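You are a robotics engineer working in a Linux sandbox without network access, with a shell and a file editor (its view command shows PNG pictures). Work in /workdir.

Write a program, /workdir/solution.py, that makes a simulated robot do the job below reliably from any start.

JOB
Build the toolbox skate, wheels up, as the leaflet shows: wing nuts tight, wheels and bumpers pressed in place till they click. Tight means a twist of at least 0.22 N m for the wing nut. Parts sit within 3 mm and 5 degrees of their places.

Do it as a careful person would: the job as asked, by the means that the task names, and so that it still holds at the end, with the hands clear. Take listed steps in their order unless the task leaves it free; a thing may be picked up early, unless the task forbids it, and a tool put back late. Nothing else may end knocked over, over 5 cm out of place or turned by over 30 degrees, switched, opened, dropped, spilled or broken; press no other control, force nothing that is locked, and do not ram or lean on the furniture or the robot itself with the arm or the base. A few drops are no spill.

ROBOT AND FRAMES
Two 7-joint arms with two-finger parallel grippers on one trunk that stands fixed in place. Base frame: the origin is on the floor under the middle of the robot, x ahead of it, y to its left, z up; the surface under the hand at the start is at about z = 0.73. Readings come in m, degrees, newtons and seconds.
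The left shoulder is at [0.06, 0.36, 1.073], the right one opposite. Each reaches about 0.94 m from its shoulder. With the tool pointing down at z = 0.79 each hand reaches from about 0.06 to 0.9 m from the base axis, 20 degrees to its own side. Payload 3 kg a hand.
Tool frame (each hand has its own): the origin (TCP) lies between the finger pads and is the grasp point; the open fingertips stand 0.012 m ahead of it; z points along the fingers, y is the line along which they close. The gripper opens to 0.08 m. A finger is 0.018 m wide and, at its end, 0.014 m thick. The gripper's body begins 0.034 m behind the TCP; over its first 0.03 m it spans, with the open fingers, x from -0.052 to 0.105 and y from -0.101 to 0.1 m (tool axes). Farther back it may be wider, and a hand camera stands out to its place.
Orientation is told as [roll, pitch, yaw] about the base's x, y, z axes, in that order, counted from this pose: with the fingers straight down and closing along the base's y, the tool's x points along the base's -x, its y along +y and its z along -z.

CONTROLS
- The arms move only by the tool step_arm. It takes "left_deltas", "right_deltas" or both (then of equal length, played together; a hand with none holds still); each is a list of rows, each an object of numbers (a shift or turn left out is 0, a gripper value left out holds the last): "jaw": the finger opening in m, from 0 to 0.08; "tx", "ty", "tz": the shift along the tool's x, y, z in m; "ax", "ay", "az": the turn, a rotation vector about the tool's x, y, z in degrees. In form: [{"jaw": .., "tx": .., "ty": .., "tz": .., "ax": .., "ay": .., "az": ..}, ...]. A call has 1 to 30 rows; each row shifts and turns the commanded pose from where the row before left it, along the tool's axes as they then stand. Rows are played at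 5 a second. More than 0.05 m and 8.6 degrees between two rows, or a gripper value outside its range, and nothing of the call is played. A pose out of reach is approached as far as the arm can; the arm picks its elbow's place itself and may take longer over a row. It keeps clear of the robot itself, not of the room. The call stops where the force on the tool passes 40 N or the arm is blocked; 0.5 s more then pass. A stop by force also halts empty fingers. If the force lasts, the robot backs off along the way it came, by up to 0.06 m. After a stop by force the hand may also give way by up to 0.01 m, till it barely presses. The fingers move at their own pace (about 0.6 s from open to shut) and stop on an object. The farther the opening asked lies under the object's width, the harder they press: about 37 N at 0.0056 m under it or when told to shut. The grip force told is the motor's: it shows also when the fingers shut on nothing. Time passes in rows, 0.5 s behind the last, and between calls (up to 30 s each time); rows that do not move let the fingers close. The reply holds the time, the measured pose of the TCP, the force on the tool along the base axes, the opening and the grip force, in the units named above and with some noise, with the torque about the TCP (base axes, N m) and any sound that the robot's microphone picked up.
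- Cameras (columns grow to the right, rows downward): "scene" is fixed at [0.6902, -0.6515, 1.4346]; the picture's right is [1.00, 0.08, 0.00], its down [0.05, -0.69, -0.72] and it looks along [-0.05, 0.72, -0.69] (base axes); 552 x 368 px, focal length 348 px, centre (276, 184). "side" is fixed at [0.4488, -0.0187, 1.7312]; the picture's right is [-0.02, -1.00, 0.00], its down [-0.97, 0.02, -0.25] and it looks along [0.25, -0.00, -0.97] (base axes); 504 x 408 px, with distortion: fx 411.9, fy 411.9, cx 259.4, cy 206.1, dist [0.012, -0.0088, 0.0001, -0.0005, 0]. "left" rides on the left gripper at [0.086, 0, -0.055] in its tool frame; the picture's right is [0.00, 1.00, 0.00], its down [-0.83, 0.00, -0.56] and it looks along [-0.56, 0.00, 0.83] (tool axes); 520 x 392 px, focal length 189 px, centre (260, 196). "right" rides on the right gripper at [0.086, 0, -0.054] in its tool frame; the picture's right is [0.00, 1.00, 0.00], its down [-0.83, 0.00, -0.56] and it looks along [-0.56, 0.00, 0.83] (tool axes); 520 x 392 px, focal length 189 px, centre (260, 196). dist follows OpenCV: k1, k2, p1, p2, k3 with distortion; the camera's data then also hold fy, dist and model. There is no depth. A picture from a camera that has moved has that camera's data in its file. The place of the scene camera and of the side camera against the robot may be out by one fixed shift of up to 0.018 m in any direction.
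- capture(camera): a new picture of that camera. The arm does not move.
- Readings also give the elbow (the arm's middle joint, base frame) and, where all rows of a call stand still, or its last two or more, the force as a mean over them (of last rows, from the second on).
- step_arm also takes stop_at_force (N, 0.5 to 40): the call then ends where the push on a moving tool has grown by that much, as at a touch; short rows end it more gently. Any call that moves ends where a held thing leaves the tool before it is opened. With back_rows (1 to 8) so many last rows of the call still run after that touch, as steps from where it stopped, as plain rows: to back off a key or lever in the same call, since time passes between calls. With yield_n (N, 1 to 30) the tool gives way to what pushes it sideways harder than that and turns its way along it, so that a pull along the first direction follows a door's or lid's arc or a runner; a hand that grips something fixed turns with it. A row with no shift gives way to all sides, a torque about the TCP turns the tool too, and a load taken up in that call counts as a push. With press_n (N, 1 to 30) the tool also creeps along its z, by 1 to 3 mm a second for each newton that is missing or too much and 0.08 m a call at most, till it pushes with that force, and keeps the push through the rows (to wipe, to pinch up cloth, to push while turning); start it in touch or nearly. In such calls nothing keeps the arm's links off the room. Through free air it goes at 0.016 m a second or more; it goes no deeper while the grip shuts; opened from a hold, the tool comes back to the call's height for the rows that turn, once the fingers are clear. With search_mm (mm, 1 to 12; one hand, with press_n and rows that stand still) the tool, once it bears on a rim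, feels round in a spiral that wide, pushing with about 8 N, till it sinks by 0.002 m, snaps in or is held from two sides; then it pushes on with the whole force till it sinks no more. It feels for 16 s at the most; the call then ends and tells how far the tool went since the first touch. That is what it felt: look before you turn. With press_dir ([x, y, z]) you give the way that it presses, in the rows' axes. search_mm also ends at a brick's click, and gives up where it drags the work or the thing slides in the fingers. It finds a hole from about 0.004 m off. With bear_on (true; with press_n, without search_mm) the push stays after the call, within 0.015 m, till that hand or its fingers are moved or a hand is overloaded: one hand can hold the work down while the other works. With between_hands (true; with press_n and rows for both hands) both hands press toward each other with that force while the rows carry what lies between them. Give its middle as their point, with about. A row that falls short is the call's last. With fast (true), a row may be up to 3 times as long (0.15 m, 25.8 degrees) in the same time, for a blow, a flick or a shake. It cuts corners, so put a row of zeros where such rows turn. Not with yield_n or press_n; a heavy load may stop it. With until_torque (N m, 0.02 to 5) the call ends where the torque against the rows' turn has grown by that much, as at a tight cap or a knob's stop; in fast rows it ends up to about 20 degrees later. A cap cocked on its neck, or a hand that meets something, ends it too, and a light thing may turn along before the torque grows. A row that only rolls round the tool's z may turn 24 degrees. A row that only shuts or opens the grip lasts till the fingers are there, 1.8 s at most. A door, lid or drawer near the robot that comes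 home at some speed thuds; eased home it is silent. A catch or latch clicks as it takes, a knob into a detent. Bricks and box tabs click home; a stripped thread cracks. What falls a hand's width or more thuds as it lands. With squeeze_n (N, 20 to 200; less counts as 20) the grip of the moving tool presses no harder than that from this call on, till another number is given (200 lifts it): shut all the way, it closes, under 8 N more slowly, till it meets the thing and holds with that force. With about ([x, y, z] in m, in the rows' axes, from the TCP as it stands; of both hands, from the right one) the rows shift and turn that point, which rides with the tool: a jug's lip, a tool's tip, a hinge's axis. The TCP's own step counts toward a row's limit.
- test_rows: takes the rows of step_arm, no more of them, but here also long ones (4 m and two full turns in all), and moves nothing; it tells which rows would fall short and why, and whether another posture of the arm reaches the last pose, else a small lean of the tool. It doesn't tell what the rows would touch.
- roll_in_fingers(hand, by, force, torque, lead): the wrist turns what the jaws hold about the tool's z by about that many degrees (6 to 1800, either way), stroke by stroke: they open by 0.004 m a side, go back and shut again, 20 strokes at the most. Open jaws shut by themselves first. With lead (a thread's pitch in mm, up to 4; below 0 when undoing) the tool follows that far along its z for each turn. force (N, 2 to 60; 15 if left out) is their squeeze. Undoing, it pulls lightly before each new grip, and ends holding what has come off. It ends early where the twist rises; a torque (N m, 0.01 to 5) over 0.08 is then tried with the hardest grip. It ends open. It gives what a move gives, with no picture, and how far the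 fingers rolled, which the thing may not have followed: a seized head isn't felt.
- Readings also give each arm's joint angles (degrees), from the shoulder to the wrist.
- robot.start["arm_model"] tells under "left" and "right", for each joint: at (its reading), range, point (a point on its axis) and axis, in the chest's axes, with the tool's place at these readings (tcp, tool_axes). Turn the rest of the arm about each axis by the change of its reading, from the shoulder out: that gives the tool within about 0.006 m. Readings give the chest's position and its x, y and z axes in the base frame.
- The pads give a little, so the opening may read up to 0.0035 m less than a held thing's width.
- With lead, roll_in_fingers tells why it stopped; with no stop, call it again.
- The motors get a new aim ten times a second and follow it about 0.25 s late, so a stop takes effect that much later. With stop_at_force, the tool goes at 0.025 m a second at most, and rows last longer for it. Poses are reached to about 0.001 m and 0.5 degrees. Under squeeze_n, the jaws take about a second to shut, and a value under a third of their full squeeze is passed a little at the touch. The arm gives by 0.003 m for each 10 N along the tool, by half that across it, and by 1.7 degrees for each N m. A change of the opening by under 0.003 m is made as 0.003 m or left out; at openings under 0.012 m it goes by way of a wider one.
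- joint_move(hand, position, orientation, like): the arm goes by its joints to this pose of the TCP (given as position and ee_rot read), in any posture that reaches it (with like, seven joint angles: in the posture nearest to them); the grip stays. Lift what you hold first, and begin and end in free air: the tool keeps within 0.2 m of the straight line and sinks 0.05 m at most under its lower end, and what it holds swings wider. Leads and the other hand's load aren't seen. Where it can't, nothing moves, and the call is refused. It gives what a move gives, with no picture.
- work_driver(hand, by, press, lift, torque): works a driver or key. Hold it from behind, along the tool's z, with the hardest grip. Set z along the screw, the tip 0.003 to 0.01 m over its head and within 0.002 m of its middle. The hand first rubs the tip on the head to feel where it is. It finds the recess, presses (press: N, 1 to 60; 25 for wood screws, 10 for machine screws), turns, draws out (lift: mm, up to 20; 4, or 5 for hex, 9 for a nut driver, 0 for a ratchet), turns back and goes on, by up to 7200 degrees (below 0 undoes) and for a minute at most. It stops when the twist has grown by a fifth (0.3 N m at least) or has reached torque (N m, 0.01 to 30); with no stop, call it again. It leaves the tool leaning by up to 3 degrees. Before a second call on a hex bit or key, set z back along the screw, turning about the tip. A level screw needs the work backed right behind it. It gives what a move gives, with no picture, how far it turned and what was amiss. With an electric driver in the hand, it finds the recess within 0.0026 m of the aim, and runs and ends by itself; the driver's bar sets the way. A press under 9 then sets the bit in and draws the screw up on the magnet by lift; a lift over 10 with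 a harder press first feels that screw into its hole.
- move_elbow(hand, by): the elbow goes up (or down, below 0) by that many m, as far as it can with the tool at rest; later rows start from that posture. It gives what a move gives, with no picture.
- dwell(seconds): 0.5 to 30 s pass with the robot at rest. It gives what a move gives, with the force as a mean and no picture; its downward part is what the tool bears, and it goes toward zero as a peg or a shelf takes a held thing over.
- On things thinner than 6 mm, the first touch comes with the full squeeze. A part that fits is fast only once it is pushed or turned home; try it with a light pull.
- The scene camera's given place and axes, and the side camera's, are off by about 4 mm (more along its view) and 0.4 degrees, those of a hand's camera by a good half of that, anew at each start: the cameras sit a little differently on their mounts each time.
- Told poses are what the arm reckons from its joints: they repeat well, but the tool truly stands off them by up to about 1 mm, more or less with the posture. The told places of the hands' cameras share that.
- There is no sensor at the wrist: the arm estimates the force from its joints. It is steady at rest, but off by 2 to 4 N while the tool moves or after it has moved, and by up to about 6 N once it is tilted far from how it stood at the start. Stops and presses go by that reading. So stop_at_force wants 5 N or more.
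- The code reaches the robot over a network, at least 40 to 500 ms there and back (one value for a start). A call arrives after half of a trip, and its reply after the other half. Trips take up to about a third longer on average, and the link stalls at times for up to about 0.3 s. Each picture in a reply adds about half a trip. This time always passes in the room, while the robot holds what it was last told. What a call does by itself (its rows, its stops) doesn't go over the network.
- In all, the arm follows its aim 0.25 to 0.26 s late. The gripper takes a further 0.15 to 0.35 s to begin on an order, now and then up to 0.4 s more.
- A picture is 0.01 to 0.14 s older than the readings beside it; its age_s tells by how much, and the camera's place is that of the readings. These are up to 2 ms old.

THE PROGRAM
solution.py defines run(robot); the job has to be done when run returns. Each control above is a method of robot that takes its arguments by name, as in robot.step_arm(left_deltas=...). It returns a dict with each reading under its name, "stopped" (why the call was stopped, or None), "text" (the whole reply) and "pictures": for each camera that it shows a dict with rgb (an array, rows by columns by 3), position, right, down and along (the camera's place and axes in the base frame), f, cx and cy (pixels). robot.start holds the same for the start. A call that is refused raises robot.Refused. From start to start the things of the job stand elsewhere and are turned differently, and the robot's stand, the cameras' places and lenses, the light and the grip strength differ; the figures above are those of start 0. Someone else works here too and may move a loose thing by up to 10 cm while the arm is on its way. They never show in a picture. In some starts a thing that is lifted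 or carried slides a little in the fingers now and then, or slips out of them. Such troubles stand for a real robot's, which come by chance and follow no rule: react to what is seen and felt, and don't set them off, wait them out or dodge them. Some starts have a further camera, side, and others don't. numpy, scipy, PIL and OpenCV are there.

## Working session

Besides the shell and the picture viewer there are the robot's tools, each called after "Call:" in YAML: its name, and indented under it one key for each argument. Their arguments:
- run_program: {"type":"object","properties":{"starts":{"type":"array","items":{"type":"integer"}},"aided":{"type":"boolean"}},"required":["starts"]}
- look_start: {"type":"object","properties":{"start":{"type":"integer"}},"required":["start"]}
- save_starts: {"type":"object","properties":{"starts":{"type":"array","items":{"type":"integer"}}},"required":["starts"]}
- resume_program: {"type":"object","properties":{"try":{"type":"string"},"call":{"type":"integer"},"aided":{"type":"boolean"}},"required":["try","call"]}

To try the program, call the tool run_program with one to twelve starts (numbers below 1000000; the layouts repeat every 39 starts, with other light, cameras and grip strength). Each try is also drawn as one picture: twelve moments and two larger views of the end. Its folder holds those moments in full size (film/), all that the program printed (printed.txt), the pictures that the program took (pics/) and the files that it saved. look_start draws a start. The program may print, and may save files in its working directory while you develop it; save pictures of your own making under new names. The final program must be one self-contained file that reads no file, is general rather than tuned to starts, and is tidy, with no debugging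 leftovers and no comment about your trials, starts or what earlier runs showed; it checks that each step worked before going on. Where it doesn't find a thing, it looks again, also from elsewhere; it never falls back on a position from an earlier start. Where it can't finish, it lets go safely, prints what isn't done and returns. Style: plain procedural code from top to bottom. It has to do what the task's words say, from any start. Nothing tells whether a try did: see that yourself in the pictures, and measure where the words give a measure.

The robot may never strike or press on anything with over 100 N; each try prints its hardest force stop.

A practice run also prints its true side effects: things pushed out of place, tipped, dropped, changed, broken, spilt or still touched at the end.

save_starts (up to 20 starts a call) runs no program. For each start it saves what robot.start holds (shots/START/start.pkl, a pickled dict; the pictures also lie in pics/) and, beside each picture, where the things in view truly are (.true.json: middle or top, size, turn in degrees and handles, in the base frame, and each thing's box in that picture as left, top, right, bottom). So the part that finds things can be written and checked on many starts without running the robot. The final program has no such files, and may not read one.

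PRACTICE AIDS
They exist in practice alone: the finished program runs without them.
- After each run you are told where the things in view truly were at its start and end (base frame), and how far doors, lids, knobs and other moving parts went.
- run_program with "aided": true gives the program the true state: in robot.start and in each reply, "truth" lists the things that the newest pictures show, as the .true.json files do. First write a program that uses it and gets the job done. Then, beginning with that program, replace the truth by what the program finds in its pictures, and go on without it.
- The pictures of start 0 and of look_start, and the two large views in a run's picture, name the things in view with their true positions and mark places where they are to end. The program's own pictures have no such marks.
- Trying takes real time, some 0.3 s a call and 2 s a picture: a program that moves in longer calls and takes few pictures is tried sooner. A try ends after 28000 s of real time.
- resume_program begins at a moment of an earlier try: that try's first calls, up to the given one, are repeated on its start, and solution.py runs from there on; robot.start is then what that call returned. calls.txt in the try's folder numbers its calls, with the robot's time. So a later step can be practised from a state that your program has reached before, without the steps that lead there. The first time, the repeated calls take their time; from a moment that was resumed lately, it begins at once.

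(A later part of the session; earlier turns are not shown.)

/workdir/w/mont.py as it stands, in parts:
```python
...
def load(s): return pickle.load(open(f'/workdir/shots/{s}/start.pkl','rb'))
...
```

```bash
cd /workdir; cat w/logger.py w/tail.py w/build.sh; grep -l -i "force on\|passed 40\|force passed" runs/04[0-4]*/printed.txt | head; grep -h -o -i "stopped[^;]*" runs/04[0-4]*/printed.txt | sed 's/[0-9.]\+/N/g' | sort | uniq -c | sort -rn | head -20
```

```text
import pickle as _pk, zlib as _zl
class Logged:
    def __init__(s, robot):
        s.r = robot; s.start = robot.start; s.Refused = robot.Refused; s.n = 0; s.f = open('log.pkl', 'wb')
        s.put('start', {}, robot.start)
    def put(s, name, k, r):
        r = dict(r); r.pop('text', None) if name == 'capture' else None
        r['pictures'] = {c: dict(p, rgb=cv2.imencode('.png', p['rgb'])[1]) for c, p in (r.get('pictures') or {}).items() if c in HANDS}
        _pk.dump((s.n, name, k, r), s.f); s.f.flush()
    def note(s, what):
        _pk.dump((s.n, 'note', _zl.compress(_pk.dumps(what)), {}), s.f); s.f.flush()
    def __getattr__(s, name):
        def f(**k):
            r = getattr(s.r, name)(**k); s.n += 1; s.put(name, k, r); return r
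        return f


def note(*words):
    def f(w):
        if isinstance(w, (float, np.floating)): return '%.2f' % w
        if isinstance(w, (np.ndarray, tuple, list)) and len(w) and isinstance(w[0], (float, np.floating)):
            return '[' + ' '.join(('%.3f' if words[0] in ('PLAN', 'spot') else '%.1f') % x for x in w) + ']'
        return str(w).replace('\n', ' ')[:70]
    print('%d %.0fs' % (state['robot'].n, state['reply']['time_s']), *map(f, words), file=state['robot'].txt, flush=True)
    if words[0] in ('PLAN', 'FAILED', 'LOOK'):
        state['robot'].note({k: v for k, v in state.items() if k not in ('robot', 'reply', 'bare')})
    if words[0] in ('FAILED', 'LOOK'):
        state['robot'].bad += 1
        if state['robot'].bad > MAXBAD: raise SystemExit('too many failures')


MAXBAD = 14
_run = run
def run(robot):
    robot = Logged(robot); robot.txt = open('notes.txt', 'w'); robot.bad = 0
    try: _run(robot)
    except SystemExit as e: print(e)
    print({k: len(v) for k, v in state['mounted'].items()}, 'failures', robot.bad)
#!/bin/bash
# build.sh tail-files...
cd /workdir; cat src/[a-y]_*.py > solution.py
for f in "$@"; do cat $f >> solution.py; done
python3 -m py_compile solution.py && wc -l solution.py
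runs/043_start193/printed.txt
runs/044_start208/printed.txt
     29 stoppedN
     18 stopped in row N (left hand): the held thing left the tool
      9 stopped in row N (right hand): the held thing left the tool
      2 stopped in row N (left hand): the force on the tool passed its limit at N N (the readings are from after the stop)
```

```bash
cd /workdir; python3 - <<'E'
import pickle, glob
for f in sorted(glob.glob('runs/04[1-4]*/log.pkl')):
    with open(f,'rb') as h:
        prev=None
        while True:
            try: n,name,k,r=pickle.load(h)
            except Exception: break
            if name=='note': continue
            s=r.get('stopped')
            if s and 'passed its limit' in s:
                hand='left' if 'left_deltas' in k else 'right'
                rows=k.get(hand+'_deltas',[])
                print(f.split('/')[1], n, s[:80], {a:b for a,b in k.items() if 'deltas' not in a}, len(rows), {a:round(b,4) for a,b in (rows[0] if rows else {}).items() if abs(b)>1e-4}, r[hand+'_position'], r[hand+'_gripper_width'], r[hand+'_force'])
E
sed -n 195,260p runs/046_start231/calls.txt | tr '\n' ';' | cut -c1-200
```

```text
042_start177 420 stopped in row 1 (right hand): the force on the tool passed its limit at 45 N (t {} 1 {'ty': 0.0024, 'tz': 0.0091, 'ax': -0.1281, 'ay': -0.155, 'az': 0.3231} [0.6371, -0.1061, 0.7806] 0.016 [-0.3, -0.2, 3.1]
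042_start177 434 stopped in row 1 (right hand): the force on the tool passed its limit at 44 N (t {} 1 {'tx': -0.0005, 'ty': 0.0017, 'tz': 0.0091, 'ax': -0.438, 'ay': -0.2227, 'az': 0.1767} [0.6373, -0.106, 0.7804] 0.016 [-0.9, -1.1, 0.5]
042_start177 447 stopped in row 1 (right hand): the force on the tool passed its limit at 48 N (t {} 1 {'tx': -0.0013, 'ty': 0.0027, 'tz': 0.0107, 'ax': -0.2418, 'ay': -0.619, 'az': -0.2006} [0.638, -0.1057, 0.7804] 0.016 [0.0, -0.9, 5.6]
042_start177 460 stopped in row 1 (right hand): the force on the tool passed its limit at 40 N (t {} 1 {'tx': -0.0011, 'ty': 0.0015, 'tz': 0.0112, 'ax': -0.1266, 'ay': -0.3727, 'az': -0.169} [0.6364, -0.1061, 0.7804] 0.016 [0.0, 0.7, 4.7]
042_start177 473 stopped in row 1 (right hand): the force on the tool passed its limit at 47 N (t {} 1 {'tx': 0.0002, 'ty': 0.0022, 'tz': 0.0096, 'ax': -0.5248, 'ay': -0.3464, 'az': 0.0359} [0.6404, -0.1073, 0.7802] 0.016 [0.4, -1.2, 2.7]
042_start177 486 stopped in row 1 (right hand): the force on the tool passed its limit at 46 N (t {} 1 {'tx': 0.0002, 'ty': 0.002, 'tz': 0.0093, 'ax': -0.2245, 'ay': -0.1457, 'az': 0.1817} [0.6388, -0.1068, 0.7804] 0.016 [-0.3, -0.5, 2.5]
042_start177 499 stopped in row 1 (right hand): the force on the tool passed its limit at 45 N (t {} 1 {'tx': 0.0002, 'ty': 0.0023, 'tz': 0.0093, 'ax': -0.3236, 'ay': -0.0993, 'az': 0.1574} [0.6382, -0.1061, 0.7805] 0.016 [-0.6, -0.6, 5.0]
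042_start177 512 stopped in row 1 (right hand): the force on the tool passed its limit at 41 N (t {} 1 {'tx': -0.0002, 'ty': 0.0021, 'tz': 0.0091, 'ax': -0.2276, 'ay': -0.4483, 'az': 0.164} [0.6382, -0.1059, 0.7803] 0.016 [1.7, 1.0, 2.6]
042_start177 525 stopped in row 1 (right hand): the force on the tool passed its limit at 41 N (t {} 1 {'tx': -0.0002, 'ty': 0.0024, 'tz': 0.0094, 'ax': -0.2163, 'ay': -0.1107, 'az': 0.1646} [0.6386, -0.1063, 0.7804] 0.016 [-0.5, -0.4, 5.4]
042_start177 538 stopped in row 1 (right hand): the force on the tool passed its limit at 40 N (t {} 1 {'tx': 0.001, 'ty': 0.0025, 'tz': 0.0091, 'ax': -0.3188, 'ay': 0.2299, 'az': 0.4668} [0.6383, -0.106, 0.7804] 0.016 [-0.6, -1.1, 4.2]
042_start177 551 stopped in row 1 (right hand): the force on the tool passed its limit at 40 N (t {} 1 {'tx': 0.0001, 'ty': 0.0021, 'tz': 0.0092, 'ax': -0.4292, 'ay': -0.2628, 'az': 0.3322} [0.639, -0.1065, 0.7804] 0.016 [0.1, 0.0, 3.0]
042_start177 564 stopped in row 1 (right hand): the force on the tool passed its limit at 43 N (t {} 1 {'tx': 0.001, 'ty': 0.0024, 'tz': 0.0091, 'ax': -0.224, 'ay': -0.219, 'az': -0.0047} [0.6392, -0.1057, 0.7806] 0.016 [1.8, -0.7, 3.0]
042_start177 577 stopped in row 1 (right hand): the force on the tool passed its limit at 45 N (t {} 1 {'tx': 0.001, 'ty': 0.0014, 'tz': 0.0091, 'ax': -0.1295, 'ay': -0.2642, 'az': 0.1448} [0.6374, -0.1066, 0.7803] 0.016 [-0.8, -0.9, 4.4]
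042_start177 590 stopped in row 1 (right hand): the force on the tool passed its limit at 44 N (t {} 1 {'tx': 0.0016, 'ty': 0.0026, 'tz': 0.0092, 'ax': -0.4282, 'ay': -0.2774, 'az': 0.0931} [0.6385, -0.1053, 0.7805] 0.016 [0.6, -0.1, 3.3]
042_start177 603 stopped in row 1 (right hand): the force on the tool passed its limit at 45 N (t {} 1 {'tx': 0.0004, 'ty': 0.0024, 'tz': 0.0093, 'ax': -0.5103, 'ay': 0.0955, 'az': 0.4274} [0.6401, -0.1069, 0.7801] 0.016 [0.6, -1.0, 4.8]
042_start177 616 stopped in row 1 (right hand): the force on the tool passed its limit at 45 N (t {} 1 {'tx': 0.0006, 'ty': 0.0028, 'tz': 0.0089, 'ax': -0.4381, 'ay': -0.3968, 'az': 0.0435} [0.6389, -0.1063, 0.7801] 0.016 [0.7, -1.1, 4.2]
042_start177 629 stopped in row 1 (right hand): the force on the tool passed its limit at 40 N (t {} 1 {'tx': 0.001, 'ty': 0.0028, 'tz': 0.009, 'ax': -0.4304, 'ay': -0.296, 'az': 0.1232} [0.6394, -0.1063, 0.7802] 0.016 [-0.6, -0.5, 4.4]
042_start177 643 stopped in row 1 (right hand): the force on the tool passed its limit at 41 N (t {} 1 {'tx': 0.0006, 'ty': 0.0018, 'tz': 0.0092, 'ax': -0.2248, 'ay': -0.2875, 'az': 0.1219} [0.6393, -0.1062, 0.7802] 0.016 [0.0, -0.3, 3.6]
042_start177 657 stopped in row 1 (right hand): the force on the tool passed its limit at 42 N (t {} 1 {'tx': 0.0009, 'ty': 0.0029, 'tz': 0.0091, 'ax': -0.328, 'ay': -0.3517, 'az': 0.2555} [0.6379, -0.1058, 0.7804] 0.016 [1.4, -1.3, 2.2]
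042_start177 670 stopped in row 1 (right hand): the force on the tool passed its limit at 44 N (t {} 1 {'tx': 0.0006, 'ty': 0.0028, 'tz': 0.0089, 'ax': -0.3358, 'ay': 0.0709, 'az': 0.0798} [0.6377, -0.1061, 0.7799] 0.016 [0.5, 2.6, 9.7]
042_start177 683 stopped in row 1 (right hand): the force on the tool passed its limit at 40 N (t {} 1 {'tx': 0.0012, 'ty': 0.0031, 'tz': 0.0091, 'ax': -0.4385, 'ay': -0.2297, 'az': 0.2203} [0.6388, -0.1057, 0.7803] 0.016 [2.0, 0.0, 3.4]
042_start177 696 stopped in row 1 (right hand): the force on the tool passed its limit at 42 N (t {} 1 {'tx': 0.0005, 'ty': 0.0026, 'tz': 0.0091, 'ax': -0.335, 'ay': -0.091, 'az': 0.0907} [0.6392, -0.106, 0.7801] 0.016 [2.5, -0.1, 3.8]
042_start177 709 stopped in row 1 (right hand): the force on the tool passed its limit at 42 N (t {} 1 {'tx': 0.0001, 'ty': 0.0026, 'tz': 0.009, 'ax': -0.7244, 'ay': -0.3389, 'az': 0.0994} [0.6387, -0.1062, 0.78] 0.016 [0.0, -1.8, 4.7]
042_start177 722 stopped in row 1 (right hand): the force on the tool passed its limit at 42 N (t {} 1 {'tx': -0.0002, 'ty': 0.0025, 'tz': 0.009, 'ax': -0.5278, 'ay': -0.3397, 'az': 0.0372} [0.6393, -0.1065, 0.78] 0.016 [1.6, -0.3, 3.0]
042_start177 735 stopped in row 1 (right hand): the force on the tool passed its limit at 49 N (t {} 1 {'tx': -0.0013, 'ty': 0.0019, 'tz': 0.0111, 'ax': -0.5178, 'ay': -0.2267, 'az': 0.2229} [0.6378, -0.1053, 0.7802] 0.016 [0.2, 0.2, 4.7]
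042_start177 748 stopped in row 1 (right hand): the force on the tool passed its limit at 40 N (t {} 1 {'tx': 0.0012, 'ty': 0.0023, 'tz': 0.0092, 'ax': -0.4359, 'ay': 0.0214, 'az': 0.1575} [0.6389, -0.1057, 0.7802] 0.016 [-0.8, -0.4, 2.1]
042_start177 762 stopped in row 1 (right hand): the force on the tool passed its limit at 51 N (t {} 1 {'tx': -0.001, 'ty': 0.0018, 'tz': 0.0112, 'ax': -0.2173, 'ay': -0.4582, 'az': 0.2459} [0.6371, -0.106, 0.7802] 0.016 [-0.5, -1.4, 4.9]
042_start177 776 stopped in row 1 (right hand): the force on the tool passed its limit at 47 N (t {} 1 {'tx': 0.0012, 'ty': 0.0029, 'tz': 0.009, 'ax': -0.4326, 'ay': -0.1936, 'az': 0.2617} [0.638, -0.1056, 0.7807] 0.016 [1.2, -1.8, 0.2]
042_start177 790 stopped in row 1 (right hand): the force on the tool passed its limit at 40 N (t {} 1 {'tx': 0.0002, 'ty': 0.0019, 'tz': 0.009, 'ax': -0.3348, 'ay': -0.3128, 'az': 0.0454} [0.639, -0.1063, 0.7802] 0.016 [-1.3, -2.4, 3.8]
043_start176 243 stopped in row 17 (right hand): the force on the tool passed its limit at 40 N ( {'press_n': 6} 23 {'ax': 0.0273, 'ay': 0.0273, 'az': 7.826} [0.6369, 0.0351, 0.7637] 0.0161 [0.5, 0.7, -2.9]
043_start176 538 stopped in row 18 (left hand): the force on the tool passed its limit at 42 N (t {'stop_at_force': 38} 25 {'tx': -0.0001, 'tz': 0.001, 'ax': 0.004, 'ay': 0.004} [0.66, 0.2389, 0.7742] 0.0001 [-2.6, -1.9, 3.4]
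043_start177 391 stopped in row 1 (right hand): the force on the tool passed its limit at 41 N (t {} 1 {} [0.4493, 0.0253, 0.7532] 0.0085 [-1.2, 1.0, 2.6]
043_start191 182 stopped in row 5 (right hand): the force on the tool passed its limit at 40 N (t {'stop_at_force': 6} 9 {'tz': 0.001, 'ax': 0.0107, 'ay': -0.001, 'az': -0.0245} [0.5566, 0.0947, 0.7654] 0.0151 [0.4, -0.2, 0.2]
043_start193 211 stopped in row 22 (right hand): the force on the tool passed its limit at 40 N ( {'press_n': 6} 23 {'ay': -0.0273, 'az': 7.826} [0.6382, -0.0152, 0.7642] 0.0159 [2.3, 0.2, -2.4]
043_start193 313 stopped in row 2 (right hand): the force on the tool passed its limit at 40 N (t {'press_n': 6} 23 {'ax': 0.0137, 'az': 7.8261} [0.5548, 0.0949, 0.7669] 0.0154 [0.4, 1.9, -0.8]
043_start193 582 stopped in row 1 (left hand): the force on the tool passed its limit at 51 N (th {} 1 {} [0.3902, 0.0981, 0.7475] 0.0075 [-0.2, -0.2, -0.1]
043_start193 1335 stopped in row 9 (left hand): the force on the tool passed its limit at 40 N (th {} 30 {'tx': 0.0108, 'tz': -0.008} [0.4146, 0.013, 0.784] 0.049 [-1.1, 1.1, -3.6]
044_start193 61 stopped in row 1 (left hand): the force on the tool passed its limit at 40 N (th {} 1 {} [0.6453, 0.4085, 0.7499] 0.036 [0.0, -0.7, -0.1]
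044_start193 206 stopped in row 19 (right hand): the force on the tool passed its limit at 40 N ( {'press_n': 6} 23 {'ax': 0.0273, 'ay': -0.0273, 'az': 7.826} [0.6374, -0.0142, 0.7638] 0.0151 [2.4, -1.1, -2.7]
044_start199 376 stopped in row 1 (left hand): the force on the tool passed its limit at 41 N (th {} 1 {} [0.4645, -0.0081, 0.7496] 0.0152 [-1.2, 2.1, 5.3]
044_start201 273 stopped in row 1 (right hand): the force on the tool passed its limit at 59 N (t {} 1 {} [0.4633, 0.0179, 0.7447] 0.0 [-0.7, -0.7, 0.5]
044_start208 306 stopped in row 16 (right hand): the force on the tool passed its limit at 40 N ( {'press_n': 6} 23 {'ty': 0.0001, 'ax': -0.0137, 'az': 7.8261} [0.6349, 0.0941, 0.7637] 0.0152 [-1.2, 0.7, 0.3]
044_start208 410 stopped in row 2 (left hand): the force on the tool passed its limit at 40 N (th {} 20 {'tx': -0.0019, 'tz': -0.0108} [0.4967, -0.0703, 0.7506] 0.0216 [-4.8, 4.0, 8.6]
195 544.0 s step_arm;196 549.0 s step_arm;197 551.4 s step_arm;198 556.2 s step_arm;199 559.2 s step_arm;200 564.6 s step_arm;201 569.9 s step_arm;202 574.8 s step_arm;203 580.9 s step_arm;204 585.6 s
```

```bash
cd /workdir; cmp solution.py final_v1.py && cmp solution.py runs/046_start241/solution.py && echo unchanged
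for d in runs/045_* runs/046_*; do sed "s|^|$(basename $d): |" $d/printed.txt; echo; done | grep -v '^$' | cut -c1-110
echo; cat runs/04[56]_*/printed.txt | grep -o "left the tool" | wc -l; grep -c "Not done" runs/04[56]_*/printed.txt | grep -v ':0'
grep -n -i -E "open\(|pickle|truth|aided|np\.load|imread|imwrite|start [0-9]|trial|debug" solution.py; grep -n -E "^(import|from) " solution.py
```

```text
unchanged
045_start214: Trying again: the wing nut is not where it was seen.
045_start214: Trying again: the arm fell short.
045_start216: Trying again: stopped in row 12 (right hand): the held thing left the tool; the commanded pose i
045_start216: Trying again: stopped in row 11 (right hand): the held thing left the tool; the commanded pose i
045_start217: Trying again: stopped in row 11 (left hand): the held thing left the tool; the commanded pose is
045_start221: Trying again: the fork is not made out in the fingers.
045_start222: Trying again: the fork is not where it was seen.
045_start222: Trying again: stopped in row 21 (left hand): the held thing left the tool; the commanded pose is
045_start222: Trying again: stopped in row 7 (left hand): the held thing left the tool; the commanded pose is 
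045_start222: Trying again: stopped in row 10 (left hand): the held thing left the tool; the commanded pose is
045_start222: Trying again: stopped in row 26 (left hand): the held thing left the tool; the commanded pose is
045_start225: Trying again: stopped in row 7 (left hand): the held thing left the tool; the commanded pose is 
045_start225: Trying again: stopped in row 11 (left hand): the held thing left the tool; the commanded pose is
046_start228: Trying again: stopped in row 11 (right hand): the held thing left the tool; the commanded pose i
046_start229: Trying again: stopped in row 7 (right hand): the held thing left the tool; the commanded pose is
046_start229: Trying again: stopped in row 8 (right hand): the held thing left the tool; the commanded pose is
046_start231: Trying again: the wing nut did not go in.
046_start233: Trying again: the wing nut has slid too far in the fingers.
046_start234: Trying again: stopped in row 25 (left hand): the held thing left the tool; the commanded pose is

13
7:from itertools import combinations
9:import cv2
10:import numpy as np
11:from scipy.spatial import ConvexHull
12:from scipy.spatial.transform import Rotation
```

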